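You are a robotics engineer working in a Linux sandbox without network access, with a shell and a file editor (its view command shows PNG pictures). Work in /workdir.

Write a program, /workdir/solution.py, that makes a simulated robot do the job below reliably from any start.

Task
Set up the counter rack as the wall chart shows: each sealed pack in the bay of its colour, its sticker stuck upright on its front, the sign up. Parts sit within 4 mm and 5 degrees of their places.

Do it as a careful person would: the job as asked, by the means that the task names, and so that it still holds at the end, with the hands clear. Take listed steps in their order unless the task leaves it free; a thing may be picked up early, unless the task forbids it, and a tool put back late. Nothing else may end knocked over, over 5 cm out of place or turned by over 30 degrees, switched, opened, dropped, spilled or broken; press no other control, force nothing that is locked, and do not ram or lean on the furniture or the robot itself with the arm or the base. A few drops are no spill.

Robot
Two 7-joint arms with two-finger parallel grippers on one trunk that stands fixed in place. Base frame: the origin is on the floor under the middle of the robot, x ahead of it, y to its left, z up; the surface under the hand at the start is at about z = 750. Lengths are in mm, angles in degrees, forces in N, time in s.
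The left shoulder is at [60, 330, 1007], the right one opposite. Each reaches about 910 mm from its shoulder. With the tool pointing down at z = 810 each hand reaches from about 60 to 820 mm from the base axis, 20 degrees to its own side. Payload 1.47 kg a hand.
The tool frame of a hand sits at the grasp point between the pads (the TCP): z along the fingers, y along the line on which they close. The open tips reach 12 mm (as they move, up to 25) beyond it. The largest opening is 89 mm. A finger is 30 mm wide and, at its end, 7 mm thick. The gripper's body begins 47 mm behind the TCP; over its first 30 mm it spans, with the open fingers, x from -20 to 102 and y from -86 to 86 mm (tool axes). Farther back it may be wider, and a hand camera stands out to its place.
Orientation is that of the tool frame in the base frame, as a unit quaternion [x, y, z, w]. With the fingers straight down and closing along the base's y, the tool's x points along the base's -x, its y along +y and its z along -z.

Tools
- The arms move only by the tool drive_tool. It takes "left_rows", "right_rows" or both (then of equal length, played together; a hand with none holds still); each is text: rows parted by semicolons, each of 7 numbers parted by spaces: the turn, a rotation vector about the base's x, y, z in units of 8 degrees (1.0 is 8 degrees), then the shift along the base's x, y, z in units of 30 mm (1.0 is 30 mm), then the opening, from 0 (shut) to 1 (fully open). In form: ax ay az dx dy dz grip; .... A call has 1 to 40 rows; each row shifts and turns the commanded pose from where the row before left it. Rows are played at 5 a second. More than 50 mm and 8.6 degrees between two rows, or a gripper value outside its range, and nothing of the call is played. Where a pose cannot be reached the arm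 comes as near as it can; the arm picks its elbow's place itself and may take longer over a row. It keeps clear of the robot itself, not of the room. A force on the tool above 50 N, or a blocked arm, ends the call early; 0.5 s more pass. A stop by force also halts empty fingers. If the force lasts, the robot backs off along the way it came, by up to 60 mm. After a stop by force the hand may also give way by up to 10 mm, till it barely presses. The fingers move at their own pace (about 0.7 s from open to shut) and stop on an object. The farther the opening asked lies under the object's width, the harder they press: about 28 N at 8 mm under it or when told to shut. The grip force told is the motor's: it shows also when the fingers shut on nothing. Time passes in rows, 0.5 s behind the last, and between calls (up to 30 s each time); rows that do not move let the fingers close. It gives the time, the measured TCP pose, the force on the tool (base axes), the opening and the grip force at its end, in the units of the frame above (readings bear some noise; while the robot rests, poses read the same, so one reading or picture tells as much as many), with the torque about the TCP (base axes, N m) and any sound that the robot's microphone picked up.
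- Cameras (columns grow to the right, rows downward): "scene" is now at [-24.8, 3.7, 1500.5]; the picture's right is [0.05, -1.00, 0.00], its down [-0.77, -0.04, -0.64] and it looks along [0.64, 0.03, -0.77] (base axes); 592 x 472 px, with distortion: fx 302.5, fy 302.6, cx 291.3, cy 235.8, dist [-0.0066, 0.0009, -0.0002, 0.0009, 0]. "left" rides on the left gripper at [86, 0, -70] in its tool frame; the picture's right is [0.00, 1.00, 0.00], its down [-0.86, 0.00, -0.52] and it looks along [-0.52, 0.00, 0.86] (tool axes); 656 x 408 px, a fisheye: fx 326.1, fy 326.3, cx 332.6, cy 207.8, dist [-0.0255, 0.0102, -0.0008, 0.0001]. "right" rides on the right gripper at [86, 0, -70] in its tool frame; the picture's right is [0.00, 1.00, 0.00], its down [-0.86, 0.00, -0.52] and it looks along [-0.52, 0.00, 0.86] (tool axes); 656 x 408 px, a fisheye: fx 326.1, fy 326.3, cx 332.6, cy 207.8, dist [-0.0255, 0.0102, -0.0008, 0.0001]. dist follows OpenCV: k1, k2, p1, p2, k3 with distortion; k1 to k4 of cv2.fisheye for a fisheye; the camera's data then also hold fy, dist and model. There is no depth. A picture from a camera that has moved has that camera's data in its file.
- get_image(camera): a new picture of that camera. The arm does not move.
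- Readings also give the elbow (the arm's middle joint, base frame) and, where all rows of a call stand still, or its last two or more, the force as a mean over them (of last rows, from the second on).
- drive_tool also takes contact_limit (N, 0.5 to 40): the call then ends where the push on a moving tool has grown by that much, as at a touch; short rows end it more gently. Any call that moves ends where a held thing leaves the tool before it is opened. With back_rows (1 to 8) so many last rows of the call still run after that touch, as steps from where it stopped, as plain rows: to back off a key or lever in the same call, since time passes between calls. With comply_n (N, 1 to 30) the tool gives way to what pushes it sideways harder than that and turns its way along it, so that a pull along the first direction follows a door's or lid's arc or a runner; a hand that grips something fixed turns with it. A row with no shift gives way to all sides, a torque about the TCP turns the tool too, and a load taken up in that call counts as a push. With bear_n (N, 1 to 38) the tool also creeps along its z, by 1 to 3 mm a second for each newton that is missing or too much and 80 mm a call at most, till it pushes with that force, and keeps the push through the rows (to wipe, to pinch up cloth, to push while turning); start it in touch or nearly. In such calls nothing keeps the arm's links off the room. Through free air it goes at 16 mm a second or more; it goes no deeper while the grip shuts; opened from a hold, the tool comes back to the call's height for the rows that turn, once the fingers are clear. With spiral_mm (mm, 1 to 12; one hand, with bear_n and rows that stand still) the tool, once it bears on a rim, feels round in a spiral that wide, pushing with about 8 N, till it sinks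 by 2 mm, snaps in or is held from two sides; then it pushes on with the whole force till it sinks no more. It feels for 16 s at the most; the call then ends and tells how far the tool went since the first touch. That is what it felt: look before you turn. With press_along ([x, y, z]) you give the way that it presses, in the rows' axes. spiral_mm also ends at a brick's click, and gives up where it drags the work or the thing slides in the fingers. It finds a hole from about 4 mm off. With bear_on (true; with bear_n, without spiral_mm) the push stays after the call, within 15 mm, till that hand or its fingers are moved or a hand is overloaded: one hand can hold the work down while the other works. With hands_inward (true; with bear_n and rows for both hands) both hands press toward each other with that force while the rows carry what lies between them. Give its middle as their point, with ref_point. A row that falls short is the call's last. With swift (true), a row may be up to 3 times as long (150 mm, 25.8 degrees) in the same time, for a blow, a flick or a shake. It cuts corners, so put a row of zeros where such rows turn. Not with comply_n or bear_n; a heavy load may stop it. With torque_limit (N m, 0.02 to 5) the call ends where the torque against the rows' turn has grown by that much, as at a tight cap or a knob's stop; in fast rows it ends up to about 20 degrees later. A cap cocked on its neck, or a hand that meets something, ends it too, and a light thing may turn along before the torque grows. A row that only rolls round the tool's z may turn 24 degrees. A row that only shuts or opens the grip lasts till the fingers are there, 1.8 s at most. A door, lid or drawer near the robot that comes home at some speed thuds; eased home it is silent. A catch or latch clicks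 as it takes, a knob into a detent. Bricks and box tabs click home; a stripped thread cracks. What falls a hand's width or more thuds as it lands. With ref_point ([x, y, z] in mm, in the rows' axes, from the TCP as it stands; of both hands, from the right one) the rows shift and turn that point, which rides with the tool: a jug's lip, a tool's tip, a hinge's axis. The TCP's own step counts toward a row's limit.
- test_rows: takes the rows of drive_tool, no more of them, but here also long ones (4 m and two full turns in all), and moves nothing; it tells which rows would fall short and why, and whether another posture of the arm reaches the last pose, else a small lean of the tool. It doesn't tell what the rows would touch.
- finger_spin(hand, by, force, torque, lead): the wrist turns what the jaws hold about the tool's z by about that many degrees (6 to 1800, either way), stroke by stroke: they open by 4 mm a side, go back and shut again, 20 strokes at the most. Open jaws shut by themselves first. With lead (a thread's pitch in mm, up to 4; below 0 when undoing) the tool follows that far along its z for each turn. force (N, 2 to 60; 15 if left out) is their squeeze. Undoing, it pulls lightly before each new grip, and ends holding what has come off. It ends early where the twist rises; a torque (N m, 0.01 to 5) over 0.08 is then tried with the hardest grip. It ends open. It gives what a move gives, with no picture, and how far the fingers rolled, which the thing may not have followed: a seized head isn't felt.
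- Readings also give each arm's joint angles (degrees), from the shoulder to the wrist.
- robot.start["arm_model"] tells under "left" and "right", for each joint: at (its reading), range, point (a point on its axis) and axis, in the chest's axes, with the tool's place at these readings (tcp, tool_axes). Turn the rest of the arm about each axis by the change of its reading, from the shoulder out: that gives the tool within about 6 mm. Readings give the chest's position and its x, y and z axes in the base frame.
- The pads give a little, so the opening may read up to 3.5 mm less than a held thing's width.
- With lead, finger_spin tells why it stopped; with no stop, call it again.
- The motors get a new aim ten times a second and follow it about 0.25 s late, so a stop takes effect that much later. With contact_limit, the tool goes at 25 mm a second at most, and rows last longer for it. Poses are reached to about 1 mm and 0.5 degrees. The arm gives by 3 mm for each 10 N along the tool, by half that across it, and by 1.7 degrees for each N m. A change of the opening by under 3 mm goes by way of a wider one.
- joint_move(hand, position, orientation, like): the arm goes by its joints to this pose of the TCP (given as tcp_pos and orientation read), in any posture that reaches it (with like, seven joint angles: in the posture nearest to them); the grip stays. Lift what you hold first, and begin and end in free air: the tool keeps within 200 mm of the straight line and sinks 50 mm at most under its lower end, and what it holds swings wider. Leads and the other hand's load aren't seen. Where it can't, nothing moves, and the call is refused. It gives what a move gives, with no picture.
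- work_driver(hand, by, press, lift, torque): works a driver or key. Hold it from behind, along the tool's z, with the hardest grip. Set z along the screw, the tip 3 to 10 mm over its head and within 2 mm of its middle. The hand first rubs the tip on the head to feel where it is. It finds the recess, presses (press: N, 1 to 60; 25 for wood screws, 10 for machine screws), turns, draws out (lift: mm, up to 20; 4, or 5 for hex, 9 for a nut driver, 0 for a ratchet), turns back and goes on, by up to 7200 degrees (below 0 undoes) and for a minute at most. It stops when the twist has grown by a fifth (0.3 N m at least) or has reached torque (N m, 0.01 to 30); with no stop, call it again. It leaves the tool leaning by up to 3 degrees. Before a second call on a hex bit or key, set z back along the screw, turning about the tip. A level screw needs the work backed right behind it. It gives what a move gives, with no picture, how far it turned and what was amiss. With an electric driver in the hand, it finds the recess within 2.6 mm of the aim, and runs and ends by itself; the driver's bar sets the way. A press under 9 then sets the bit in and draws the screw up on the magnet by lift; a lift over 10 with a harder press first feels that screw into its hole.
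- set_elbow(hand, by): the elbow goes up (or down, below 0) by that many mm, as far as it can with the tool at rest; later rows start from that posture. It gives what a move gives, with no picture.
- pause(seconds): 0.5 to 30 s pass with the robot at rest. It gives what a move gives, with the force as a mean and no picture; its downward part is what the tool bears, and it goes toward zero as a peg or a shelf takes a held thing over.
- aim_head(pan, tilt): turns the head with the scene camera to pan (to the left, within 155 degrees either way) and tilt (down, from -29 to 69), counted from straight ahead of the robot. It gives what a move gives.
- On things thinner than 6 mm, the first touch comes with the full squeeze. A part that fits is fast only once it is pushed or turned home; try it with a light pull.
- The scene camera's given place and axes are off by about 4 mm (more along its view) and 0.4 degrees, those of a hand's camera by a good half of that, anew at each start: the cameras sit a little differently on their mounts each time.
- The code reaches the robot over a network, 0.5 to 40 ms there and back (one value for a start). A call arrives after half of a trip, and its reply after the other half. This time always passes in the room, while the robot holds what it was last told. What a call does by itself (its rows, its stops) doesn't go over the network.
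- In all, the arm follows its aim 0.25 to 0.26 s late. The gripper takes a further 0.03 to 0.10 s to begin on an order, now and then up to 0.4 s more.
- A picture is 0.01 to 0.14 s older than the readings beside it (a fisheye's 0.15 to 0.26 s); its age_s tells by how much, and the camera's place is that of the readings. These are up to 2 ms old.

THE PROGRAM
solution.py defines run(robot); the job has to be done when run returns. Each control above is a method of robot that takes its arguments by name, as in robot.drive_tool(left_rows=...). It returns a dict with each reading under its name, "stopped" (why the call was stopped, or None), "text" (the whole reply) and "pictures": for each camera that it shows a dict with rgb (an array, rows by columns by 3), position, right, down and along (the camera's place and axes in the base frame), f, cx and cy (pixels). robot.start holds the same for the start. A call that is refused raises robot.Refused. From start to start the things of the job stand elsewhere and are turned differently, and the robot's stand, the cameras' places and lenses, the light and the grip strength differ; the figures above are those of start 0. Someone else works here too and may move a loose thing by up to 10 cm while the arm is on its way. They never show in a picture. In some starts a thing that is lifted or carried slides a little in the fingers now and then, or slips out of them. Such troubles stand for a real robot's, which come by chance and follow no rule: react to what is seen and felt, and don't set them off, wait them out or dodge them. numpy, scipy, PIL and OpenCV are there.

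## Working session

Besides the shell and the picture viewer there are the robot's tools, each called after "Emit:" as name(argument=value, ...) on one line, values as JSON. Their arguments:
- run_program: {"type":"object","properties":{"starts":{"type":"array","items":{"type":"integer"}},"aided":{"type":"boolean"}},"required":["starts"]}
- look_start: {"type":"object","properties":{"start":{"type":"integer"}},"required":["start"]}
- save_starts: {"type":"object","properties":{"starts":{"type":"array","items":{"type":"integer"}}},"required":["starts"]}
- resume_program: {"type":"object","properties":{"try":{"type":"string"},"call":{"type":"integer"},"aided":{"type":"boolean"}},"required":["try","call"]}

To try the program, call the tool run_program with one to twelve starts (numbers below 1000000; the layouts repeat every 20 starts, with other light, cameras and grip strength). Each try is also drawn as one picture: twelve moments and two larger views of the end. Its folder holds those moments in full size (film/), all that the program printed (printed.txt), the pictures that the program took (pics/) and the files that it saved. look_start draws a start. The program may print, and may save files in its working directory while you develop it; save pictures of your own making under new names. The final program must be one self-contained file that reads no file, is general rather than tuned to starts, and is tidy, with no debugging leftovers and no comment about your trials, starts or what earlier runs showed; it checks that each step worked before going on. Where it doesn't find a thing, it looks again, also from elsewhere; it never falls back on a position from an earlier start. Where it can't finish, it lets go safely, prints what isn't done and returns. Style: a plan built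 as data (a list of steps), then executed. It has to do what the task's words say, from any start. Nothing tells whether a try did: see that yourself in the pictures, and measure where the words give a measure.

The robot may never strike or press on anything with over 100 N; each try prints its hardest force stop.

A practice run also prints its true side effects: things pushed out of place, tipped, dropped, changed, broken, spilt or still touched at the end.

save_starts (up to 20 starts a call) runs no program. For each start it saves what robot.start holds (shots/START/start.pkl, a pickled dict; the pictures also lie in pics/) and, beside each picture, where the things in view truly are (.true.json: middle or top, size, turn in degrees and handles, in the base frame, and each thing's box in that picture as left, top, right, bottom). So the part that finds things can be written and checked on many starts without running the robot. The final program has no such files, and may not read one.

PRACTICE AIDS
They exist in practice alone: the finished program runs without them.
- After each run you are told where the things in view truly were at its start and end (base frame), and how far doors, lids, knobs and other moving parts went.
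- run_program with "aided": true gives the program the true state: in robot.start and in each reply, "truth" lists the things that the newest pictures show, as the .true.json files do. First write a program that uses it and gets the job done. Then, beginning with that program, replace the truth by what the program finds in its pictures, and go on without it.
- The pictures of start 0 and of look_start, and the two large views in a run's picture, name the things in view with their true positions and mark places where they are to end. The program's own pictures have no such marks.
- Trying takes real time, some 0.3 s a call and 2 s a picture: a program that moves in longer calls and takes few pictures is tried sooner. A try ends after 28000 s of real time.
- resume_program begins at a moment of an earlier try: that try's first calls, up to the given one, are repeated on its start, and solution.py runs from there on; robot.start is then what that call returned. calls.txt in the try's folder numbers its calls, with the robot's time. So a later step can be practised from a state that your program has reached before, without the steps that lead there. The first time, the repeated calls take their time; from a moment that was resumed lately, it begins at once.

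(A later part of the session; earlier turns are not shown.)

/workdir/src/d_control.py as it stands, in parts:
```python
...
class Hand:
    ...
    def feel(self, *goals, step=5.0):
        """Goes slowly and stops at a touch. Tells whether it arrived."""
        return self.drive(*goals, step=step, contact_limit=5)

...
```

Emit:
run_program(starts=[42,43,44,46,47,48,50,51,52,53], aided=true)

```text
start 42: the program ran to its end; ended at 787 s after 408 calls; force stops 0; side effects: none; picture: runs/028_start42/film.png
truly, at the start (base frame, mm): counter rack middle [576.0, 125.0, 796.0], turned -88.0 degrees; sealed tart pack middle [516.0, 441.0, 763.0], turned -179.0 degrees; tart sticker middle [563.0, -195.0, 805.0], turned -97.0 degrees; sealed pillow biscuit pack middle [454.0, 294.0, 763.0], turned -180.0 degrees; pillow biscuit sticker middle [551.0, -294.0, 805.0], turned -97.0 degrees; sealed berry biscuit pack middle [424.0, 449.0, 763.0], turned 171.0 degrees; berry biscuit sticker middle [569.0, -145.0, 805.0], turned -97.0 degrees; sealed matcha biscuit pack middle [598.0, 403.0, 763.0], turned 178.0 degrees; matcha biscuit sticker middle [557.0, -244.0, 805.0], turned -97.0 degrees; sign post middle [385.0, 109.0, 757.0], turned -142.0 degrees; sign post middle [476.0, 121.0, 757.0], turned -134.0 degrees; shop sign middle [423.0, -123.0, 776.0], turned -104.0 degrees; sticker stand middle [560.0, -220.0, 780.0], turned -97.0 degrees; tongs middle [700.0, 75.0, 765.0], turned -84.0 degrees; mix label middle [685.0, -130.0, 750.0], turned -78.0 degrees
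truly, at the end (base frame, mm): counter rack middle [576.0, 125.0, 796.0], turned -88.0 degrees; sealed tart pack middle [568.0, 243.0, 824.0], turned -88.0 degrees; tart sticker middle [557.0, 245.0, 832.0], turned -88.0 degrees; sealed pillow biscuit pack middle [571.0, 164.0, 824.0], turned -88.0 degrees; pillow biscuit sticker middle [559.0, 163.0, 830.0], turned -88.0 degrees; sealed berry biscuit pack middle [574.0, 86.0, 824.0], turned -88.0 degrees; berry biscuit sticker middle [563.0, 85.0, 830.0], turned -87.0 degrees; sealed matcha biscuit pack middle [577.0, 6.0, 824.0], turned -88.0 degrees; matcha biscuit sticker middle [566.0, 3.0, 831.0], turned -88.0 degrees; sign post middle [616.0, 247.0, 847.0], turned -88.0 degrees; sign post middle [626.0, 7.0, 847.0], turned 92.0 degrees; shop sign middle [621.0, 126.0, 940.0], turned 92.0 degrees; blue marker pen middle [697.0, -638.0, 822.0], turned -57.0 degrees

start 43: the program ran to its end; ended at 700 s after 359 calls; force stops 0; side effects: none; picture: runs/028_start43/film.png
truly, at the start (base frame, mm): counter rack middle [534.0, 38.0, 796.0], turned -89.0 degrees; sealed tart pack middle [469.0, 369.0, 763.0], turned -176.0 degrees; tart sticker middle [500.0, -260.0, 805.0], turned -108.0 degrees; sealed pillow biscuit pack middle [371.0, 193.0, 763.0], turned 60.0 degrees; pillow biscuit sticker middle [469.0, -355.0, 805.0], turned -108.0 degrees; sealed berry biscuit pack middle [355.0, 370.0, 763.0], turned 12.0 degrees; berry biscuit sticker middle [515.0, -213.0, 805.0], turned -108.0 degrees; sealed matcha biscuit pack middle [548.0, 303.0, 763.0], turned 178.0 degrees; matcha biscuit sticker middle [484.0, -308.0, 805.0], turned -108.0 degrees; sign post middle [344.0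, -41.0, 757.0], turned -116.0 degrees; sign post middle [414.0, -13.0, 757.0], turned -122.0 degrees; shop sign middle [389.0, -290.0, 776.0], turned -97.0 degrees; sticker stand middle [492.0, -284.0, 780.0], turned -108.0 degrees; weighing bowl middle [670.0, 320.0, 784.0], turned -90.0 degrees; tongs middle [650.0, -25.0, 765.0], turned -84.0 degrees; mix label middle [635.0, -230.0, 750.0], turned -78.0 degrees
truly, at the end (base frame, mm): counter rack middle [535.0, 38.0, 796.0], turned -89.0 degrees; sealed tart pack middle [529.0, 159.0, 824.0], turned -89.0 degrees; tart sticker middle [517.0, 155.0, 830.0], turned -89.0 degrees; sealed pillow biscuit pack middle [530.0, 77.0, 824.0], turned -89.0 degrees; pillow biscuit sticker middle [518.0, 78.0, 830.0], turned -89.0 degrees; sealed berry biscuit pack middle [531.0, -4.0, 824.0], turned -89.0 degrees; berry biscuit sticker middle [520.0, -3.0, 830.0], turned -89.0 degrees; sealed matcha biscuit pack middle [533.0, -82.0, 824.0], turned -89.0 degrees; matcha biscuit sticker middle [521.0, -84.0, 831.0], turned -89.0 degrees; sign post middle [581.0, -81.0, 847.0], turned 91.0 degrees; sign post middle [577.0, 159.0, 847.0], turned -89.0 degrees; shop sign middle [579.0, 39.0, 940.0], turned 91.0 degrees; blue marker pen middle [647.0, -738.0, 822.0], turned -57.0 degrees; sticker stand middle [492.0, -284.0, 780.0], turned -108.0 degrees

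start 44: the program ran to its end; ended at 819 s after 401 calls; force stops 0; side effects: none; picture: runs/028_start44/film.png
truly, at the start (base frame, mm): counter rack middle [676.0, 18.0, 796.0], turned -89.0 degrees; sealed tart pack middle [613.0, 355.0, 763.0], turned -180.0 degrees; tart sticker middle [699.0, -254.0, 805.0], turned -88.0 degrees; sealed pillow biscuit pack middle [538.0, 181.0, 763.0], turned -153.0 degrees; pillow biscuit sticker middle [703.0, -354.0, 805.0], turned -88.0 degrees; sealed berry biscuit pack middle [539.0, 370.0, 763.0], turned -180.0 degrees; berry biscuit sticker middle [698.0, -205.0, 805.0], turned -88.0 degrees; sealed matcha biscuit pack middle [693.0, 311.0, 763.0], turned -8.0 degrees; matcha biscuit sticker middle [701.0, -304.0, 805.0], turned -88.0 degrees; sign post middle [504.0, 12.0, 757.0], turned -120.0 degrees; sign post middle [566.0, 14.0, 757.0], turned -130.0 degrees; shop sign middle [627.0, -302.0, 776.0], turned -89.0 degrees; blue marker pen middle [797.0, -738.0, 822.0], turned -57.0 degrees; mesh pen holder middle [770.0, -766.0, 796.0], turned -86.0 degrees; blue marker cap middle [797.0, -754.0, 768.0], turned -57.0 degrees
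truly, at the end (base frame, mm): counter rack middle [676.0, 18.0, 796.0], turned -89.0 degrees; sealed tart pack middle [670.0, 138.0, 824.0], turned -89.0 degrees; tart sticker middle [659.0, 137.0, 831.0], turned -89.0 degrees; sealed pillow biscuit pack middle [671.0, 57.0, 824.0], turned -89.0 degrees; pillow biscuit sticker middle [660.0, 58.0, 831.0], turned -89.0 degrees; sealed berry biscuit pack middle [673.0, -24.0, 824.0], turned -89.0 degrees; berry biscuit sticker middle [662.0, -24.0, 831.0], turned -88.0 degrees; sealed matcha biscuit pack middle [674.0, -101.0, 824.0], turned -89.0 degrees; matcha biscuit sticker middle [663.0, -103.0, 831.0], turned -89.0 degrees; sign post middle [719.0, 139.0, 847.0], turned -89.0 degrees; sign post middle [723.0, -101.0, 847.0], turned -89.0 degrees; shop sign middle [721.0, 19.0, 940.0], turned -89.0 degrees; batch card middle [270.0, 828.0, 871.0], turned -4.0 degrees

start 46: the program ran to its end; ended at 760 s after 397 calls; force stops 0; side effects: none; picture: runs/028_start46/film.png
truly, at the start (base frame, mm): counter rack middle [671.0, -26.0, 796.0], turned -93.0 degrees; sealed tart pack middle [609.0, 282.0, 763.0], turned -178.0 degrees; tart sticker middle [616.0, -336.0, 805.0], turned -79.0 degrees; sealed pillow biscuit pack middle [529.0, 126.0, 763.0], turned -172.0 degrees; pillow biscuit sticker middle [635.0, -434.0, 805.0], turned -79.0 degrees; sealed berry biscuit pack middle [517.0, 297.0, 763.0], turned -174.0 degrees; berry biscuit sticker middle [607.0, -287.0, 805.0], turned -79.0 degrees; sealed matcha biscuit pack middle [691.0, 296.0, 763.0], turned 175.0 degrees; matcha biscuit sticker middle [625.0, -385.0, 805.0], turned -79.0 degrees; sign post middle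 [492.0, -83.0, 757.0], turned -134.0 degrees; sign post middle [564.0, -42.0, 757.0], turned -133.0 degrees; shop sign middle [515.0, -322.0, 776.0], turned -99.0 degrees; sticker stand middle [621.0, -361.0, 780.0], turned -79.0 degrees; mix label middle [785.0, -280.0, 750.0], turned -78.0 degrees
truly, at the end (base frame, mm): counter rack middle [672.0, -26.0, 796.0], turned -93.0 degrees; sealed tart pack middle [674.0, 93.0, 824.0], turned -93.0 degrees; tart sticker middle [662.0, 92.0, 830.0], turned -93.0 degrees; sealed pillow biscuit pack middle [670.0, 12.0, 824.0], turned -93.0 degrees; pillow biscuit sticker middle [658.0, 10.0, 831.0], turned -93.0 degrees; sealed berry biscuit pack middle [666.0, -67.0, 824.0], turned -93.0 degrees; berry biscuit sticker middle [655.0, -70.0, 832.0], turned -92.0 degrees; sealed matcha biscuit pack middle [662.0, -146.0, 824.0], turned -93.0 degrees; matcha biscuit sticker middle [650.0, -147.0, 831.0], turned -93.0 degrees; sign post middle [723.0, 91.0, 847.0], turned 87.0 degrees; sign post middle [710.0, -149.0, 847.0], turned 87.0 degrees; shop sign middle [716.0, -29.0, 940.0], turned 87.0 degrees

start 47: the program ran to its end; ended at 700 s after 385 calls; force stops 0; side effects: none; picture: runs/028_start47/film.png
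truly, at the start (base frame, mm): counter rack middle [628.0, -66.0, 796.0], turned -92.0 degrees; sealed tart pack middle [539.0, 254.0, 763.0], turned 174.0 degrees; tart sticker middle [668.0, -371.0, 805.0], turned -90.0 degrees; sealed pillow biscuit pack middle [482.0, 109.0, 763.0], turned 125.0 degrees; pillow biscuit sticker middle [668.0, -471.0, 805.0], turned -90.0 degrees; sealed berry biscuit pack middle [451.0, 254.0, 763.0], turned -178.0 degrees; berry biscuit sticker middle [669.0, -321.0, 805.0], turned -90.0 degrees; sealed matcha biscuit pack middle [647.0, 232.0, 763.0], turned 180.0 degrees; matcha biscuit sticker middle [668.0, -421.0, 805.0], turned -90.0 degrees; sign post middle [458.0, -147.0, 757.0], turned -132.0 degrees; sign post middle [517.0, -62.0, 757.0], turned -123.0 degrees; shop sign middle [539.0, -393.0, 776.0], turned -84.0 degrees; sticker stand middle [668.0, -396.0, 780.0], turned -90.0 degrees; mix label middle [735.0, -330.0, 750.0], turned -78.0 degrees; tart label middle [785.0, -315.0, 750.0], turned -98.0 degrees
truly, at the end (base frame, mm): counter rack middle [629.0, -66.0, 796.0], turned -92.0 degrees; sealed tart pack middle [630.0, 52.0, 824.0], turned -92.0 degrees; tart sticker middle [618.0, 53.0, 830.0], turned -92.0 degrees; sealed pillow biscuit pack middle [626.0, -27.0, 824.0], turned -92.0 degrees; pillow biscuit sticker middle [615.0, -27.0, 831.0], turned -92.0 degrees; sealed berry biscuit pack middle [623.0, -104.0, 824.0], turned -92.0 degrees; berry biscuit sticker middle [612.0, -104.0, 831.0], turned -92.0 degrees; sealed matcha biscuit pack middle [620.0, -187.0, 824.0], turned -92.0 degrees; matcha biscuit sticker middle [610.0, -185.0, 833.0], turned -92.0 degrees; sign post middle [678.0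, 52.0, 847.0], turned -92.0 degrees; sign post middle [669.0, -188.0, 847.0], turned 88.0 degrees; shop sign middle [673.0, -68.0, 940.0], turned 88.0 degrees

start 48: the program ran to its end; ended at 699 s after 326 calls; force stops 0; side effects: none; picture: runs/028_start48/film.png
truly, at the start (base frame, mm): counter rack middle [613.0, -59.0, 796.0], turned -80.0 degrees; sealed tart pack middle [555.0, 292.0, 763.0], turned 179.0 degrees; tart sticker middle [618.0, -331.0, 805.0], turned -126.0 degrees; sealed pillow biscuit pack middle [474.0, 142.0, 763.0], turned 177.0 degrees; pillow biscuit sticker middle [559.0, -412.0, 805.0], turned -126.0 degrees; sealed berry biscuit pack middle [462.0, 292.0, 763.0], turned 166.0 degrees; berry biscuit sticker middle [647.0, -291.0, 805.0], turned -126.0 degrees; sealed matcha biscuit pack middle [641.0, 209.0, 763.0], turned -179.0 degrees; matcha biscuit sticker middle [588.0, -372.0, 805.0], turned -126.0 degrees; sign post middle [430.0, -39.0, 757.0], turned -114.0 degrees; sign post middle [477.0, -18.0, 757.0], turned -116.0 degrees; shop sign middle [452.0, -318.0, 776.0], turned -81.0 degrees; sticker stand middle [603.0, -352.0, 780.0], turned -126.0 degrees
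truly, at the end (base frame, mm): counter rack middle [614.0, -59.0, 796.0], turned -80.0 degrees; sealed tart pack middle [590.0, 59.0, 824.0], turned -80.0 degrees; tart sticker middle [579.0, 58.0, 832.0], turned -80.0 degrees; sealed pillow biscuit pack middle [603.0, -20.0, 824.0], turned -80.0 degrees; pillow biscuit sticker middle [593.0, -20.0, 832.0], turned -80.0 degrees; sealed berry biscuit pack middle [616.0, -97.0, 824.0], turned -80.0 degrees; berry biscuit sticker middle [606.0, -99.0, 832.0], turned -80.0 degrees; sealed matcha biscuit pack middle [630.0, -176.0, 824.0], turned -80.0 degrees; matcha biscuit sticker middle [619.0, -178.0, 832.0], turned -81.0 degrees; sign post middle [430.0, -39.0, 757.0], turned -114.0 degrees; sign post middle [477.0, -18.0, 757.0], turned -116.0 degrees; shop sign middle [452.0, -318.0, 776.0], turned -81.0 degrees

start 50: the program ran to its end; ended at 716 s after 369 calls; force stops 0; side effects: none; picture: runs/028_start50/film.png
truly, at the start (base frame, mm): counter rack middle [632.0, 70.0, 796.0], turned -88.0 degrees; sealed tart pack middle [570.0, 403.0, 763.0], turned 179.0 degrees; tart sticker middle [649.0, -211.0, 805.0], turned -88.0 degrees; sealed pillow biscuit pack middle [489.0, 257.0, 763.0], turned -127.0 degrees; pillow biscuit sticker middle [653.0, -311.0, 805.0], turned -88.0 degrees; sealed berry biscuit pack middle [486.0, 421.0, 763.0], turned 180.0 degrees; berry biscuit sticker middle [647.0, -161.0, 805.0], turned -88.0 degrees; sealed matcha biscuit pack middle [645.0, 334.0, 763.0], turned -178.0 degrees; matcha biscuit sticker middle [651.0, -261.0, 805.0], turned -88.0 degrees; sign post middle [454.0, 30.0, 757.0], turned -145.0 degrees; sign post middle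 [518.0, 8.0, 757.0], turned -129.0 degrees; shop sign middle [512.0, -239.0, 776.0], turned -69.0 degrees; sticker stand middle [650.0, -236.0, 780.0], turned -88.0 degrees; mix label middle [735.0, -180.0, 750.0], turned -78.0 degrees; tongs middle [750.0, 26.0, 765.0], turned -84.0 degrees; tart label middle [785.0, -165.0, 750.0], turned -98.0 degrees
truly, at the end (base frame, mm): counter rack middle [632.0, 70.0, 796.0], turned -88.0 degrees; sealed tart pack middle [624.0, 187.0, 824.0], turned -88.0 degrees; tart sticker middle [613.0, 187.0, 832.0], turned -88.0 degrees; sealed pillow biscuit pack middle [627.0, 108.0, 824.0], turned -88.0 degrees; pillow biscuit sticker middle [615.0, 110.0, 831.0], turned -88.0 degrees; sealed berry biscuit pack middle [630.0, 28.0, 824.0], turned -88.0 degrees; berry biscuit sticker middle [618.0, 29.0, 831.0], turned -87.0 degrees; sealed matcha biscuit pack middle [632.0, -50.0, 824.0], turned -88.0 degrees; matcha biscuit sticker middle [621.0, -51.0, 831.0], turned -88.0 degrees; sign post middle [681.0, -49.0, 847.0], turned 92.0 degrees; sign post middle [673.0, 191.0, 847.0], turned -88.0 degrees; shop sign middle [678.0, 71.0, 940.0], turned 92.0 degrees

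start 51: the program ran to its end; ended at 780 s after 404 calls; force stops 0; side effects: none; picture: runs/028_start51/film.png
truly, at the start (base frame, mm): counter rack middle [510.0, 74.0, 796.0], turned -97.0 degrees; sealed tart pack middle [473.0, 373.0, 763.0], turned -177.0 degrees; tart sticker middle [485.0, -228.0, 805.0], turned -84.0 degrees; sealed pillow biscuit pack middle [369.0, 237.0, 763.0], turned -173.0 degrees; pillow biscuit sticker middle [496.0, -328.0, 805.0], turned -84.0 degrees; sealed berry biscuit pack middle [379.0, 417.0, 763.0], turned 178.0 degrees; berry biscuit sticker middle [479.0, -178.0, 805.0], turned -84.0 degrees; sealed matcha biscuit pack middle [548.0, 353.0, 763.0], turned 178.0 degrees; matcha biscuit sticker middle [490.0, -278.0, 805.0], turned -84.0 degrees; sign post middle [341.0, 71.0, 757.0], turned -142.0 degrees; sign post middle [395.0, 67.0, 757.0], turned -138.0 degrees; shop sign middle [358.0, -174.0, 776.0], turned -81.0 degrees; weighing bowl middle [670.0, 370.0, 784.0], turned -90.0 degrees; sticker stand middle [488.0, -253.0, 780.0], turned -84.0 degrees; tongs middle [650.0, 25.0, 765.0], turned -84.0 degrees; mix label middle [635.0, -180.0, 750.0], turned -78.0 degrees
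truly, at the end (base frame, mm): counter rack middle [511.0, 74.0, 796.0], turned -97.0 degrees; sealed tart pack middle [522.0, 194.0, 824.0], turned -97.0 degrees; tart sticker middle [510.0, 195.0, 830.0], turned -97.0 degrees; sealed pillow biscuit pack middle [511.0, 111.0, 824.0], turned -97.0 degrees; pillow biscuit sticker middle [500.0, 114.0, 831.0], turned -98.0 degrees; sealed berry biscuit pack middle [502.0, 36.0, 824.0], turned -97.0 degrees; berry biscuit sticker middle [490.0, 35.0, 830.0], turned -97.0 degrees; sealed matcha biscuit pack middle [492.0, -43.0, 824.0], turned -97.0 degrees; matcha biscuit sticker middle [480.0, -43.0, 830.0], turned -97.0 degrees; sign post middle [570.0, 187.0, 847.0], turned 83.0 degrees; sign post middle [540.0, -51.0, 847.0], turned 83.0 degrees; shop sign middle [555.0, 68.0, 940.0], turned 83.0 degrees; blue marker pen middle [647.0, -688.0, 822.0], turned -57.0 degrees; mesh pen holder middle [620.0, -716.0, 796.0], turned -86.0 degrees

start 52: the program ran to its end; ended at 745 s after 370 calls; force stops 0; side effects: none; picture: runs/028_start52/film.png
truly, at the start (base frame, mm): counter rack middle [688.0, -26.0, 796.0], turned -90.0 degrees; sealed tart pack middle [596.0, 268.0, 763.0], turned -179.0 degrees; tart sticker middle [695.0, -314.0, 805.0], turned -83.0 degrees; sealed pillow biscuit pack middle [543.0, 131.0, 763.0], turned 112.0 degrees; pillow biscuit sticker middle [707.0, -413.0, 805.0], turned -83.0 degrees; sealed berry biscuit pack middle [516.0, 297.0, 763.0], turned 175.0 degrees; berry biscuit sticker middle [690.0, -264.0, 805.0], turned -83.0 degrees; sealed matcha biscuit pack middle [692.0, 232.0, 763.0], turned -176.0 degrees; matcha biscuit sticker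 middle [701.0, -364.0, 805.0], turned -83.0 degrees; sign post middle [520.0, -40.0, 757.0], turned -135.0 degrees; sign post middle [580.0, -44.0, 757.0], turned -121.0 degrees; shop sign middle [535.0, -274.0, 776.0], turned -109.0 degrees
truly, at the end (base frame, mm): counter rack middle [688.0, -26.0, 796.0], turned -90.0 degrees; sealed tart pack middle [684.0, 93.0, 824.0], turned -90.0 degrees; tart sticker middle [673.0, 95.0, 831.0], turned -90.0 degrees; sealed pillow biscuit pack middle [684.0, 14.0, 824.0], turned -90.0 degrees; pillow biscuit sticker middle [673.0, 16.0, 831.0], turned -90.0 degrees; sealed berry biscuit pack middle [684.0, -66.0, 824.0], turned -90.0 degrees; berry biscuit sticker middle [673.0, -63.0, 832.0], turned -90.0 degrees; sealed matcha biscuit pack middle [684.0, -146.0, 824.0], turned -90.0 degrees; matcha biscuit sticker middle [674.0, -145.0, 833.0], turned -91.0 degrees; sign post middle [733.0, 94.0, 847.0], turned 89.0 degrees; sign post middle [732.0, -146.0, 847.0], turned 90.0 degrees; shop sign middle [732.0, -26.0, 940.0], turned 90.0 degrees; batch card middle [270.0, 778.0, 871.0], turned -4.0 degrees

start 53: the program ran to its end; ended at 708 s after 365 calls; force stops 0; side effects: none; picture: runs/028_start53/film.png
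truly, at the start (base frame, mm): counter rack middle [571.0, -8.0, 796.0], turned -86.0 degrees; sealed tart pack middle [515.0, 270.0, 763.0], turned -179.0 degrees; tart sticker middle [564.0, -317.0, 805.0], turned -92.0 degrees; sealed pillow biscuit pack middle [414.0, 161.0, 763.0], turned 172.0 degrees; pillow biscuit sticker middle [560.0, -417.0, 805.0], turned -92.0 degrees; sealed berry biscuit pack middle [406.0, 313.0, 763.0], turned 174.0 degrees; berry biscuit sticker middle [565.0, -267.0, 805.0], turned -92.0 degrees; sealed matcha biscuit pack middle [600.0, 242.0, 763.0], turned -178.0 degrees; matcha biscuit sticker middle [562.0, -367.0, 805.0], turned -92.0 degrees; sign post middle [400.0, -87.0, 757.0], turned -129.0 degrees; sign post middle [466.0, -63.0, 757.0], turned -123.0 degrees; shop sign middle [466.0, -331.0, 776.0], turned -89.0 degrees; sticker stand middle [563.0, -342.0, 780.0], turned -92.0 degrees; mix label middle [685.0, -280.0, 750.0], turned -78.0 degrees
truly, at the end (base frame, mm): counter rack middle [572.0, -8.0, 796.0], turned -85.0 degrees; sealed tart pack middle [559.0, 112.0, 824.0], turned -85.0 degrees; tart sticker middle [547.0, 109.0, 831.0], turned -85.0 degrees; sealed pillow biscuit pack middle [565.0, 32.0, 824.0], turned -85.0 degrees; pillow biscuit sticker middle [553.0, 32.0, 831.0], turned -86.0 degrees; sealed berry biscuit pack middle [571.0, -46.0, 824.0], turned -85.0 degrees; berry biscuit sticker middle [560.0, -48.0, 831.0], turned -85.0 degrees; sealed matcha biscuit pack middle [577.0, -129.0, 824.0], turned -85.0 degrees; matcha biscuit sticker middle [566.0, -131.0, 831.0], turned -86.0 degrees; sign post middle [607.0, 115.0, 847.0], turned -86.0 degrees; sign post middle [626.0,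 -124.0, 847.0], turned -86.0 degrees; shop sign middle [616.0, -5.0, 940.0], turned 95.0 degrees; sticker stand middle [563.0, -342.0, 780.0], turned -92.0 degrees
```

```bash
cd /workdir; ls runs/028_start48 | grep -v pkl; cat runs/028_start48/printed.txt | cut -c1-200 | head; for s in 42 43 44 46 47 48 50 51 52 53; do echo == $s $(grep -c "insert/feel.*STOP" runs/028_start$s/log.txt); grep -E "REFUSED|^E >> .*:|  test |sits.*False|between.*False|CRASH|left the tool" runs/028_start$s/log.txt | cut -c1-200 | uniq; done; ./py tmp/st.py 028
```

```text
calls.txt
film
film.png
log.txt
pics
printed.txt
solution.py
== 42 5
E between tart pack False fit 0.00 [0. 0.] err [-90.6  14.1   0. ] y1.1 t0/0
E >> seat the third pack: the fingers didn't get round the tart pack
== 43 3
== 44 2
E between matcha pack False fit 0.00 [1.5 0.5] err [-24.5  71.9   0. ] y-0.0 t0/0
E >> seat the last pack: the fingers didn't get round the matcha pack
== 46 3
E >> stick on the matcha sticker: the matcha sticker isn't seen in the fingers
== 47 2
== 48 2
E >> stand the left post: the post isn't where it was
E >> stand the left post: the left hand didn't arrive (out of reach)
E >> stand the left post: the post isn't where it was
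E >> Not done: stand the left post
E >> Not done: stand the right post
E >> Not done: put up the sign
== 50 3
== 51 7
  #286 drive l carry_out/install [380 147 913] F [1.7, 0.4, 0.1] w 0.1 STOP stopped in row 13 (left hand): the held thing left the tool 
E TROUBLE the left hand didn't arrive (stopped in row 13 (left hand): the held thing left the tool; the commanded pose is now the measured one)
E >> stand the left post: the left hand didn't arrive (stopped in row 13 (left hand): the held thing left the tool; the commanded pose is now the measured one)
== 52 2
== 53 3
between pack  lies_between_fingers n 42 F2 fit 0.00/0.92 err 0.9/91.7@42#71 gap 0.3/1.5 ang 0.1/0.5
between post  lies_between_fingers n 19 F0 fit 0.82/1.00 err 1.7/2.6@50#309 gap 0.4/1.0 ang 0.1/0.2
between sign  lies_between_fingers n  9 F0 fit 0.86/0.96 err 1.6/2.2@53#336 gap 0.4/0.5 ang 0.0/0.1
liner sticker  find_on_liner       n 41 F0 fit 0.89/1.00 merit 0.72/0.86 err 1.4/2.6@48#122
recog pack  drag                   n 12 F0 fit 0.94/0.99 merit 0.45/0.62 err 0.9/2.4@51#82
recog pack  hover                  n 54 F0 fit 0.89/0.99 merit 0.43/0.62 err 0.8/2.3@44#42
recog pack  survey                 n  3 F2 fit 0.00/0.03 merit 0.00/0.00 err 76.0/91.7@42#87
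recog post  drag                   n  4 F0 fit 1.00/1.00 merit 0.70/0.72 err 1.1/1.2@52#290
recog post  hover                  n 42 F9 fit 0.00/1.00 merit 0.00/0.60 err 1.2/51.9@48#288
recog post  survey                 n  9 F1 fit 0.19/0.93 merit 0.11/0.73 err 1.1/1.9@42#87
recog rack pack measure            n 87 F0 fit 0.66/0.91 merit 0.34/0.57 err 1.0/1.7@47#50
recog rack pack sits_right         n 53 F0 fit 0.55/0.91 merit 0.32/0.67 err 1.0/1.8@47#36
recog rack post measure            n 38 F0 fit 0.85/0.95 merit 0.44/0.60 err 1.1/2.0@46#306
recog rack post sits_right         n 18 F0 fit 0.83/0.94 merit 0.38/0.54 err 1.1/2.0@43#321
recog rack sign measure            n 18 F0 fit 0.82/0.93 merit 0.59/0.68 err 1.4/2.4@42#391
recog rack sign sits_right         n  9 F0 fit 0.82/0.93 merit 0.54/0.67 err 1.3/2.3@42#403
recog rack stk check               n 40 F0 fit 0.85/0.99 merit 0.42/0.51 err 1.2/2.8@42#180
recog rack stk measure             n 41 F0 fit 0.85/0.98 merit 0.37/0.49 err 1.2/3.2@42#165
recog sign  hover                  n 10 F0 fit 0.68/1.00 merit 0.42/0.64 err 1.7/2.2@53#331
recog sign  survey                 n  5 F1 fit 0.50/0.71 merit 0.33/0.43 err 1.7/2.4@48#312
recog stand  find_on_liner         n 41 F0 fit 1.00/1.00 merit 0.68/0.78 err 1.3/2.4@48#224
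refit pack  measure                n 87 F0 fit 0.39/0.86 err 1.1/3.8@51#38
refit pack  sits_right             n 53 F0 fit 0.79/1.00 err 1.4/3.8@46#58
refit post  measure                n 38 F0 fit 0.78/0.91 err 0.9/2.3@46#301
refit post  sits_right             n 18 F0 fit 0.76/0.97 err 0.9/3.0@46#357
refit sign  measure                n 18 F0 fit 0.83/0.93 err 1.2/12.8@43#342
refit sign  sits_right             n  9 F0 fit 0.86/0.90 err 1.5/2.7@43#354
sits pack  sits_right              n 40 F0 fit 0.83/1.00 gap 1.1/3.1 ang 1.6/4.1
sits post  sits_right              n 18 F0 fit 0.76/0.97 gap 1.1/2.9 ang 0.3/1.5
sits sign  sits_right              n  9 F0 fit 0.86/0.90 gap 0.9/3.3 ang 0.3/0.7
spot sticker  check                n 40 F0 fit 1.00/1.00 merit 0.74/0.85 err 1.2/2.5@42#282
spot sticker  measure              n 40 F0 fit 1.00/1.00 merit 0.57/0.76 err 1.1/2.6@42#267
spot sticker  spot                 n  1 F1 fit 0.00/0.00 merit 0.00/0.00 err 229.7/229.7@46#231
```

```bash
cd /workdir; sed -n '/stand the left post$/,$p' runs/028_start48/log.txt | grep -vE "recog (rack|sign|stick|bowl)|survey" | cut -c1-165 | head -60
```

```text
E >> stand the left post
E plan ('post', 'left', 'lean 45', 38)
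  #253 drive r park/go [ 330 -559 1081] F [-0.2, 0.0, 0.3] w 7.4  
  #254 drive l hover/go [ 528  -82 1025] F [0.5, -0.1, -0.2] w 32.1  
  #255 joint l approach/hover/go/swing [ 431   29 1024] F [0.0, 1.0, -0.3] w 32.1  [105 -46 -70 135  -9  37 -54]
  #256 drive l hover/go [432  30 850] F [-0.2, -0.6, 0.0] w 32.1  
  #258 pic l approach/hover/look
E recog post True fit 0.90 like 0.50 moved [0.5 0. ] err [1.1 1.  0. ] y22.2 t0/90
E find post True [476. -17.] err [0.8 0.6 0. ] y27.0 t0/90
E plan ('post', 'left', 'lean 35', 25)
  #259 drive l hover/go [ 431   30 1025] F [-0.5, -0.1, -0.1] w 32.1  
  #260 joint l approach/hover/go/swing [ 435  -40 1025] F [-0.4, 0.6, -0.6] w 32.1  [ 52  38   5  56 -23 115 143]
  #261 drive l hover/go [478 -81 850] F [-0.3, 0.1, -0.1] w 32.1  
  #263 pic l approach/hover/look
E recog post False fit 0.00 like 0.55 moved [0. 0.] err [0.2 0.7 0. ] y27.0 t0/90
E find post True [431.  12.] err [51.3  0.9  0. ] y22.0 t0/90
E plan ('post', 'left', 'lean 45', 38)
  #264 drive l hover/go [ 436  -39 1026] F [-0.3, 0.8, 0.4] w 32.1  
  #265 joint l approach/hover/go/swing [ 433   80 1025] F [1.0, -0.5, -0.7] w 32.1  [ 97 -50 -68 136  -9  43 -58]
  #266 drive l hover/go [433  81 851] F [-0.4, 0.1, 0.1] w 32.1  
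  #268 pic l approach/hover/look
E recog post True fit 0.60 like 0.41 moved [0.5 0.1] err [51.3  1.2  0. ] y22.1 t0/90
E find post True [476. -17.] err [0.8 0.9 0. ] y27.0 t0/90
E plan ('post', 'left', 'lean 35', 25)
  #269 drive l hover/go [ 432   81 1024] F [-0.8, -0.1, -0.1] w 32.1  
  #270 joint l approach/hover/go/swing [ 434  -39 1025] F [0.4, 0.0, 0.1] w 32.1  [ 52  38   4  55 -23 116 143]
  #271 drive l hover/go [477 -82 850] F [0.6, -0.2, 0.9] w 32.1  
  #273 pic l approach/hover/look
E recog post False fit 0.00 like 0.55 moved [0. 0.] err [0.8 0.9 0. ] y27.0 t0/90
E find post True [431.  12.] err [51.   1.1  0. ] y22.0 t0/90
E plan ('post', 'left', 'lean 45', 38)
  #274 drive l hover/go [ 433  -38 1026] F [-0.3, -0.1, 0.5] w 32.1  
  #275 joint l approach/hover/go/swing [ 433   80 1025] F [-0.1, -0.9, 0.4] w 32.1  [ 96 -50 -68 136  -8  43 -59]
  #276 drive l hover/go [433  79 851] F [0.3, -0.9, -0.2] w 32.1  
  #278 pic l approach/hover/look
E recog post True fit 0.60 like 0.41 moved [0.1 0.4] err [51.   0.8  0. ] y22.3 t0/90
E find post True [476. -17.] err [0.7 0.5 0. ] y26.9 t0/90
E plan ('post', 'left', 'lean 35', 25)
  #279 drive l hover/go [ 432   79 1026] F [-0.9, 0.7, 0.3] w 32.1  
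  #280 joint l approach/hover/go/swing [ 435  -39 1026] F [-0.2, -0.3, 0.1] w 32.1  [ 52  38   4  56 -23 115 143]
  #281 drive l hover/go [476 -82 850] F [-1.1, -0.4, 0.1] w 32.1  
  #283 pic l approach/hover/look
E recog post False fit 0.00 like 0.55 moved [0. 0.] err [0.7 0.5 0. ] y26.9 t0/90
E find post True [431.  13.] err [51.9  1.3  0. ] y22.0 t0/90
E plan ('post', 'left', 'lean 45', 38)
  #284 drive l hover/go [ 434  -39 1027] F [0.7, -0.7, 1.2] w 32.1  
  #285 joint l approach/hover/go/swing [ 433   80 1026] F [-0.2, 0.0, 0.1] w 32.1  [ 96 -50 -68 136  -8  43 -59]
  #286 drive l hover/go [433  80 853] F [-0.4, 0.2, -0.3] w 32.1  
  #288 pic l approach/hover/look
E recog post True fit 0.57 like 0.42 moved [0.1 0.3] err [51.9  0.9  0. ] y22.3 t0/90
E find post True [476. -17.] err [0.7 0.6 0. ] y26.9 t0/90
E plan ('post', 'left', 'lean 35', 25)
  #289 drive l hover/go [ 435   80 1026] F [-0.1, 0.2, 0.1] w 32.1  
  #290 joint l approach/hover/go/swing [ 435  -39 1025] F [-0.2, 0.0, 0.4] w 32.1  [ 53  38   3  56 -23 115 143]
  #291 drive l hover/go [476 -82 849] F [0.5, 0.5, -0.1] w 32.1  
  #293 pic l approach/hover/look
E recog post False fit 0.00 like 0.55 moved [0. 0.] err [0.7 0.6 0. ] y26.9 t0/90
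E find post False False err [0.7 0.6 0. ] y26.9 t0/90
E TROUBLE the post isn't where it was
E >> stand the left post: the post isn't where it was
```

```bash
cd /workdir; sed -n '/stick on the matcha sticker$/,/#234/p' runs/028_start46/log.txt | cut -c1-185; sed -n '/#336/,/#356/p' runs/028_start43/log.txt | grep -E "refit|feel|sits" | cut -c1-185
```

```text
E >> stick on the matcha sticker
  #213 drive l stick/go [584 -30 887] F [0.5, 0.5, 0.2] w 0.0  
  #215 drive r find_on_liner/go [ 567 -374  916] F [0.6, 0.5, 0.9] w 39.7  
  #217 pic r find_on_liner/look
E recog sticker stand True fit 1.00 like 0.86 moved [0.3 0.1] err [-1.   0.2  0. ] y-0.3 t0/0
E liner matcha sticker True fit 1.00 like 0.87 err [-0.1  0.4 -0.8] y-0.3 t60/60
  #219 drive r peel/go [ 630 -417  887] F [-0.6, -0.3, -0.1] w 20.0  
  #221 pic r fetch/peel/look
  #222 drive r fetch/peel/feel [ 626 -401  845] F [-0.3, -0.1, 0.4] w 20.0  
  #223 drive r fetch/peel/grip [ 626 -401  845] F [0.8, 0.9, 0.1] w 0.0  
  #224 drive r fetch/peel [ 609 -404  852] F [0.6, -0.9, -0.3] w 0.0  
  #225 drive r stick/carry [ 613 -161  899] F [0.1, -0.8, 0.5] w 0.0  
  #226 drive r carry_out/stick [ 613 -161  878] F [-0.2, 0.2, 0.7] w 0.0  
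  #228 pic l stick/measure/look
E recog rack True fit 0.98 like 0.51 moved [0.1 0. ] err [0.7 1.  0. ] y-0.1 t0/0
  #229 drive l spot [559 -28 882] F [-0.7, 0.3, -0.3] w 0.0  
  #231 pic l spot/look
E spot matcha sticker False fit 0.00 like 0.41 moved [12. 12.  0.] [ -0.   0. -16.] err [-228.8  -15.6   12.2] y-11.3 t100/59
E TROUBLE the matcha sticker isn't seen in the fingers
E >> stick on the matcha sticker: the matcha sticker isn't seen in the fingers
  #232 drive r carry_out/clear_hands [ 606 -174  915] F [0.2, -0.2, -0.1] w 0.0  
  #233 drive l carry_out/clear_hands [548   6 900] F [-0.1, -0.8, 0.0] w 0.0  
  #235 drive r park/go [ 329 -560 1081] F [-0.9, -0.1, -0.2] w 0.0  
  #236 drive l park/go [ 548    5 1023] F [-0.4, 0.2, 0.1] w 0.0  
  #237 joint l clear_hands/park/go/swing [ 330  560 1080] F [-0.1, 0.8, 0.9] w 0.0  [-56 -25  12 122   5  82 134]
  #238 joint r carry_out/survey/go/swing [ 510 -230 1050] F [0.2, 0.0, -0.1] w 0.0  [  65   -6  -50  107   -5   77 -164]
  #240 pic r carry_out/survey/look
  #241 joint r survey/park/go/swing [ 330 -560 1081] F [0.3, 0.3, -0.1] w 0.0  [-55 -25  11 122   5  82 135]
  #242 joint l carry_out/survey/go/swing [ 510  100 1050] F [-0.8, -0.4, 0.1] w 0.0  [  24    5    3   97    0   78 -153]
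  #244 pic l carry_out/survey/look
  #245 joint l carry_out/survey/go/swing [ 510  390 1050] F [-0.5, -0.5, -0.2] w 0.0  [-67  -9  55 109   8  77 166]
  #247 pic l carry_out/survey/look
  #249 drive l park/go [ 328  558 1081] F [0.8, 0.1, -0.6] w 88.7  
E recog rack True fit 0.83 like 0.76 moved [0.9 0. ] err [1.6 0.7 0. ] y-0.0 t0/0
E recog rack True fit 0.83 like 0.76 moved [0. 0.] err [1.6 0.7 0. ] y-0.0 t0/0
E recog sign True fit 0.98 like 0.67 moved [0.4 0. ] err [ 0.8 -0.5  0. ] y0.2 t0/0
E recog sticker stand True fit 1.00 like 0.74 moved [1.9 0.2] err ?
E recog bowl True fit 0.73 like 0.75 moved [0.6 0. ] err [-0.8 -1.6  0. ] y85.7 t0/0
E find bowl False False err [-0.8 -1.6  0. ] y85.7 t0/0
E recog post True fit 0.93 like 0.81 moved [0.2 0. ] err [-1.2 -0.4  0. ] y38.4 t0/90
E recog post True fit 0.93 like 0.82 moved [0.5 0. ] err [-0.1 -0.9  0. ] y35.3 t0/90
  #250 joint l carry_out/stick/go/swing [ 582  -32 1026] F [-1.1, -0.3, -0.2] w 88.7  [-28  60  87  84 151 -32  76]
  #251 drive l stick/go [583 -31 887] F [0.4, 0.0, 0.4] w 0.2  
  #253 drive r find_on_liner/go [ 570 -368  916] F [0.5, 0.3, -0.1] w 0.0  
  #255 pic r find_on_liner/look
E recog sticker stand True fit 1.00 like 0.85 moved [2.  0.1] err [-1.   0.3  0. ] y-0.3 t0/0
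E liner matcha sticker True fit 1.00 like 0.87 err [-0.2  0.1 -0.3] y-0.3 t60/59
  #257 drive r peel/go [ 634 -412  886] F [-0.1, -0.2, 1.1] w 19.9  
  #259 pic r fetch/peel/look
  #260 drive r fetch/peel/feel [ 630 -397  843] F [0.3, -0.2, 0.1] w 19.9  
  #261 drive r fetch/peel/grip [ 631 -397  844] F [0.3, 0.0, 1.1] w 0.3  
  #262 drive r fetch/peel [ 612 -401  852] F [0.5, 0.2, 0.3] w 0.3  
  #263 drive r stick/carry [ 617 -158  898] F [0.5, -0.2, -0.3] w 0.3  
  #264 drive r carry_out/stick [ 617 -157  877] F [0.5, -0.8, 1.0] w 0.3  
  #266 pic l stick/measure/look
E recog rack True fit 0.95 like 0.49 moved [1.2 0. ] err [0.6 1.4 0. ] y-0.1 t0/0
E spot matcha sticker True fit 1.00 like 0.79 moved [0.3 1.  0. ] [-0.  -0.   0.4] err [-1.4  0.9 -0.5] y-0.1 t100/100
  #267 drive r stick/lay [ 641 -157  871] F [-0.9, 0.2, -0.9] w 0.3  
  #268 drive l stick/lay [ 608 -108  848] F [0.4, -0.1, 0.1] w 0.2  
  #269 drive l stick/lay [ 621 -125  834] F [0.1, 0.8, -0.4] w 0.2  
  #270 drive l stick/lay/press [ 623 -124  833] F [-2.3, 0.9, 1.8] w 0.2  
  #271 drive r stick/lay/grip [ 641 -157  871] F [-0.2, 0.3, 0.4] w 7.9  
  #272 drive r stick/lay [ 650 -158  890] F [-0.1, 0.0, -0.4] w 7.9  
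  #273 drive r lay/back_off [ 640 -178  946] F [-0.6, -0.6, -0.1] w 7.9  
  #274 drive l stick/lay [ 628 -129  847] F [0.4, -0.4, -0.2] w 0.2  
  #275 drive l stick/lay/press [ 630 -131  846] F [-2.8, -1.4, 1.7] w 0.2  
  #276 drive l stick/lay [ 637 -129  860] F [0.2, 0.4, -0.3] w 0.2  
  #277 drive l stick/lay/press [ 638 -130  859] F [-2.1, -0.3, 2.3] w 0.2  
  #278 drive l stick/lay [ 630 -128  864] F [0.4, -0.8, -0.2] w 0.2  
  #279 drive l carry_out/stick [584 -31 886] F [0.2, -0.2, 0.0] w 0.2  
  #281 pic l stick/check/look
E recog rack True fit 0.95 like 0.61 moved [0.3 0.1] err [0.9 0.3 0. ] y0.0 t0/0
E spot matcha sticker True fit 1.00 like 0.90 moved [ 1.6  0.1 -0. ] [ 0.  -0.   0.2] err [ 0.5 -0.2 -1. ] y0.1 t60/60
E >> stand the left post
E plan ('post', 'right', 'lean 35', 25)
  #282 drive l park/go [ 584  -30 1024] F [-0.4, -0.2, 0.0] w 0.2  
  #283 joint l hover/park/go/swing [ 330  560 1081] F [-0.3, -0.3, -0.2] w 0.2  [-56 -25  12 122   5  82 134]
  #285 drive r hover/go [502 -20 852] F [-1.3, -0.1, -0.1] w 31.7  
  #287 pic r approach/hover/look
E recog post True fit 1.00 like 0.66 moved [2.  0.3] err [ 1.8 -1.5  0. ] y35.0 t0/90
  #289 drive r install/grasp [504 -18 842] F [-0.1, 0.5, 0.7] w 31.7  
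  #290 drive r install/grasp/feel [503 -17 782] F [-0.1, 0.8, 0.5] w 31.7  
  #292 pic r lies_between_fingers/look
E between post True fit 0.91 [0.1 0.2] err [ 1.8 -1.5  0. ] y35.0 t0/90
  #293 drive r install/grasp/grip [503 -17 782] F [-0.1, 0.8, 0.3] w 14.0  
  #294 drive r carry_out/install [ 721   67 1042] F [-0.1, 1.2, 0.6] w 14.0  
  #296 drive l watcher/go [569 145 970] F [-0.5, 0.2, 0.4] w 88.8  
  #299 pic r insert/measure/look
  #301 pic l insert/measure/look
E recog rack True fit 0.99 like 0.71 moved [1.4 0.1] err [ 1.7 -0.8  0. ] y-0.1 t0/0
E refit post fit 0.94 moved [-2.1 -1.1  1.2] [-0.   0.4  0. ] err [ 0.1 -1.5  1.7] y19.6 t90/180 was [ 2.2 -0.4  0.5] y-79.8 t90/180
  #302 drive r install/insert/feel [719  68 958] F [-0.3, 0.3, -1.0] w 14.0  
  #304 pic r insert/measure/look
  #306 pic l insert/measure/look
E recog rack True fit 0.91 like 0.67 moved [0.1 0. ] err [ 1.8 -0.8  0. ] y-0.1 t0/0
E refit post fit 0.84 moved [-1.9 -0.   0. ] [-0.   0.5  0. ] err [-2.4 -0.7  2. ] y27.5 t90/180 was [-0.5 -0.7  2. ] y-81.3 t90/180
  #307 drive r install/insert/feel [720  66 913] F [0.4, 0.4, -0.2] w 14.0 STOP stopped in row 16 (right hand): TOUCH 
  #308 drive r install/let_go/grip [720  66 913] F [0.6, 0.1, -0.3] w 30.1  
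  #309 drive r let_go/back_off [716  20 944] F [-0.1, -0.1, 0.3] w 30.1  
  #311 pic r sits_right/look
  #313 pic l sits_right/look
E recog rack True fit 0.83 like 0.69 moved [0.1 0. ] err [ 1.8 -0.7  0. ] y-0.1 t0/0
E refit post fit 0.93 moved [-0.3 -1.1 -0.8] [ 0.  -1.2  0. ] err [-0.3 -0.7  0.6] y-2.5 t91/180 was [0.  0.3 1.4] y-87.0 t90/180
E sits post True fit 0.93 [1.4 1.2]
E >> stand the right post
E plan None
E drag post right [-26.  15.   0.]
  #315 drive l park/go [ 329  559 1079] F [-0.2, 0.6, 0.8] w 88.8  
  #316 drive r hover/go [ 717   20 1056] F [1.2, -0.2, -0.2] w 0.0  
  #317 joint r drag/hover/go/swing [ 564  -43 1057] F [-0.2, -0.2, 1.2] w 0.0  [  31   21   -2   74    0   84 -146]
  #318 drive r hover/go [564 -43 859] F [0.6, -0.7, -0.7] w 0.0  
  #320 pic r drag/hover/look
E recog post True fit 1.00 like 0.72 moved [2.  0.1] err [ 0.7 -0.9  0. ] y38.5 t0/90
  #321 drive r approach/drag/feel [566 -42 792] F [-0.4, 0.1, 0.1] w 0.0  
  #322 drive r approach/drag/press [566 -42 788] F [-0.6, -0.2, 3.8] w 0.0  
  #323 drive r approach/drag/press [540 -27 788] F [0.4, 1.0, 2.8] w 0.0  
  #324 drive r approach/drag [540 -27 857] F [-0.4, 0.2, -0.1] w 0.0  
  #326 pic r approach/drag/look
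E recog post True fit 1.00 like 0.72 moved [0.8 4.7] err [ 1.  -0.3  0. ] y-45.2 t0/90
E plan ('post', 'right', 'lean 35', 25)
  #328 drive r hover/go [528 -90 849] F [0.4, -0.7, -0.2] w 32.1  
  #330 pic r approach/hover/look
E recog post True fit 1.00 like 0.62 moved [0.1 0. ] err [ 1.  -0.2  0. ] y-45.2 t0/90
  #332 drive r install/grasp [528 -90 839] F [-0.2, 0.1, -0.3] w 32.1  
  #333 drive r install/grasp/feel [528 -90 779] F [0.7, 1.0, 1.1] w 32.1  
  #335 pic r lies_between_fingers/look
E between post True fit 1.00 [0.2 0. ] err [ 1.  -0.2  0. ] y-45.2 t0/90
  #336 drive r install/grasp/grip [528 -91 779] F [0.8, 0.4, 1.4] w 13.9  
  #337 drive r carry_out/install [ 708 -174 1039] F [0.1, -0.1, -1.1] w 13.9  
  #338 drive l watcher/go [ 328  559 1183] F [-0.1, 0.4, 0.6] w 88.8  
  #339 joint l install/watcher/go/swing [ 557  -94 1185] F [0.4, 0.2, 0.0] w 88.8  [  35   13   11   79  -20   58 -148]
  #340 drive l watcher/go [555 -94 970] F [0.2, 0.2, 0.1] w 88.8  
  #343 pic r insert/measure/look
  #345 pic l insert/measure/look
E recog rack True fit 0.97 like 0.63 moved [0.4 0.1] err [ 1.8 -0.3  0. ] y-0.0 t0/0
E refit post fit 0.79 moved [0.3 1.  2.4] [-0.  -1.2  0.1] err [1.5 1.2 0.7] y-0.0 t89/0 was [ 1.2  0.2 -1.8] y74.8 t90/0
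  #346 drive r install/insert/feel [ 707 -173  954] F [-0.6, -0.2, 0.2] w 13.9  
  #348 pic r insert/measure/look
  #350 pic l insert/measure/look
E recog rack True fit 0.88 like 0.61 moved [0.1 0. ] err [ 1.8 -0.4  0. ] y-0.0 t0/0
E refit post fit 0.86 moved [1.4 0.2 0.8] [ 0.  2. -0.] err [3.4 1.1 1.8] y-0.4 t92/1 was [2.  0.9 0.9] y20.4 t90/1
  #351 drive r install/insert/feel [ 708 -170  911] F [-0.1, 0.6, 1.9] w 13.9 STOP stopped in row 15 (right hand): TOUCH 
  #352 drive r install/let_go/grip [ 708 -170  911] F [-0.2, 0.4, 0.3] w 30.0  
  #353 drive r let_go/back_off [ 705 -214  942] F [0.0, -0.4, 1.0] w 30.0  
  #355 pic r sits_right/look
  #357 pic l sits_right/look
E recog rack True fit 0.93 like 0.54 moved [0. 0.] err [ 1.8 -0.4  0. ] y-0.0 t0/0
E refit post fit 0.88 moved [0.1 1.  1.8] [ 0.  -1.1 -0.1] err [0.1 1.2 2.8] y-5.6 t89/0 was [-0.   0.2  1. ] y90.0 t90/0
E sits post True fit 0.88 [2.1 1.1]
E >> put up the sign
E plan ('sign', 'right', 'lean 45', 29)
  #358 drive l park/go [ 555  -95 1056] F [0.4, -0.4, 0.2] w 88.8  
  #359 joint l hover/park/go/swing [ 330  561 1080] F [-0.1, -0.1, 0.6] w 88.8  [-55 -24  11 122   5  82 135]
  #361 drive r hover/go [ 518 -303  862] F [-0.2, 1.1, 0.6] w 42.1  
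  #363 pic r approach/hover/look
E recog sign True fit 1.00 like 0.71 moved [0.6 0. ] err [ 1.1 -1.1  0. ] y0.2 t0/0
  #365 drive r install/grasp [ 519 -302  852] F [-0.2, 0.7, -0.5] w 42.1  
  #366 drive r install/grasp/feel [ 518 -302  792] F [-1.0, 0.2, -0.1] w 42.1  
  #368 pic r lies_between_fingers/look
E between sign True fit 0.96 [0.2 0. ] err [ 1.1 -1.1  0. ] y0.2 t0/0
  #369 drive r install/grasp/grip [ 518 -302  792] F [0.1, -0.1, 0.4] w 23.4  
  #370 drive r carry_out/install [ 714  -48 1001] F [0.6, 0.0, -1.7] w 23.4  
  #371 drive r carry_out/install [ 714  -48 1001] F [-0.3, -0.2, -0.9] w 23.4  
  #372 drive l watcher/go [ 330  559 1139] F [0.0, 1.0, -0.3] w 88.8  
  #373 joint l install/watcher/go/swing [ 563   24 1138] F [-0.2, -0.7, 0.2] w 88.8  [  22   -3   11  106  -10   43 -161]
  #374 drive l watcher/go [ 564   26 1045] F [0.2, -0.7, 0.7] w 88.8  
  #377 pic r insert/measure/look
  #379 pic l insert/measure/look
E recog rack True fit 0.94 like 0.76 moved [0.3 0.1] err [ 2.1 -0.3  0. ] y-0.2 t0/0
E refit sign fit 0.90 moved [-0.3  0.3 -0.6] [-0.1 -0.5 -0. ] err [ 2.1 -0.  -0.8] y0.5 t0/0 was [ 2.4 -0.3 -0.1] y0.5 t1/0
  #380 drive r install/insert/feel [714 -48 983] F [-0.4, 0.4, -1.3] w 23.4  
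  #382 pic r insert/measure/look
  #384 pic l insert/measure/look
E recog rack True fit 0.94 like 0.75 moved [0. 0.] err [ 2.1 -0.3  0. ] y-0.1 t0/0
E refit sign fit 0.91 moved [0.1 0.2 0.4] [-0.1  0.  -0.1] err [2.1 0.6 0.1] y0.4 t1/0 was [ 2.   0.4 -0.3] y0.5 t0/0
  #385 drive r install/insert/feel [714 -49 956] F [0.5, -0.4, 2.3] w 23.4  
  #386 drive r install/let_go/grip [714 -49 955] F [0.6, 0.5, -0.3] w 44.7  
  #387 drive r let_go/back_off [711 -87 993] F [-0.3, 0.1, 0.6] w 44.7  
  #389 pic r sits_right/look
  #391 pic l sits_right/look
E recog rack True fit 0.94 like 0.71 moved [0.1 0. ] err [ 2.1 -0.4  0. ] y-0.1 t0/0
E refit sign fit 0.96 moved [ 0.   0.4 -0.7] [-0.1  0.   0.1] err [ 1.6  0.9 -0.7] y-0.1 t0/0 was [1.5 0.5 0. ] y-0.1 t0/0
E sits sign True fit 0.96 [0.8 0.1]
E >> take the hands clear
  #392 drive r park/go [ 711  -88 1091] F [0.5, -0.1, -0.2] w 44.7  
  #393 joint r clear_hands/park/go/swing [ 330 -560 1090] F [0.2, 0.3, 0.5] w 44.7  [-55 -24  12 120   5  84 135]
  #394 drive r park/go [ 330 -560 1080] F [0.2, 0.5, 0.2] w 44.7  
  #395 drive l park/go [ 562   24 1090] F [-0.6, -0.1, -0.3] w 88.8  
  #396 joint l clear_hands/park/go/swing [ 330  560 1091] F [-1.1, 0.0, -0.9] w 88.8  [-55 -24  11 120   5  84 135]
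  #397 drive l park/go [ 330  560 1079] F [0.2, -0.4, 0.2] w 88.8  
E END clock 760.1 calls 397 real 1408 cpu 112 {'test_rows': 39, 'drive_tool': 814, 'pause': 98, 'get_image': 159, 'joint_move': 130}
```

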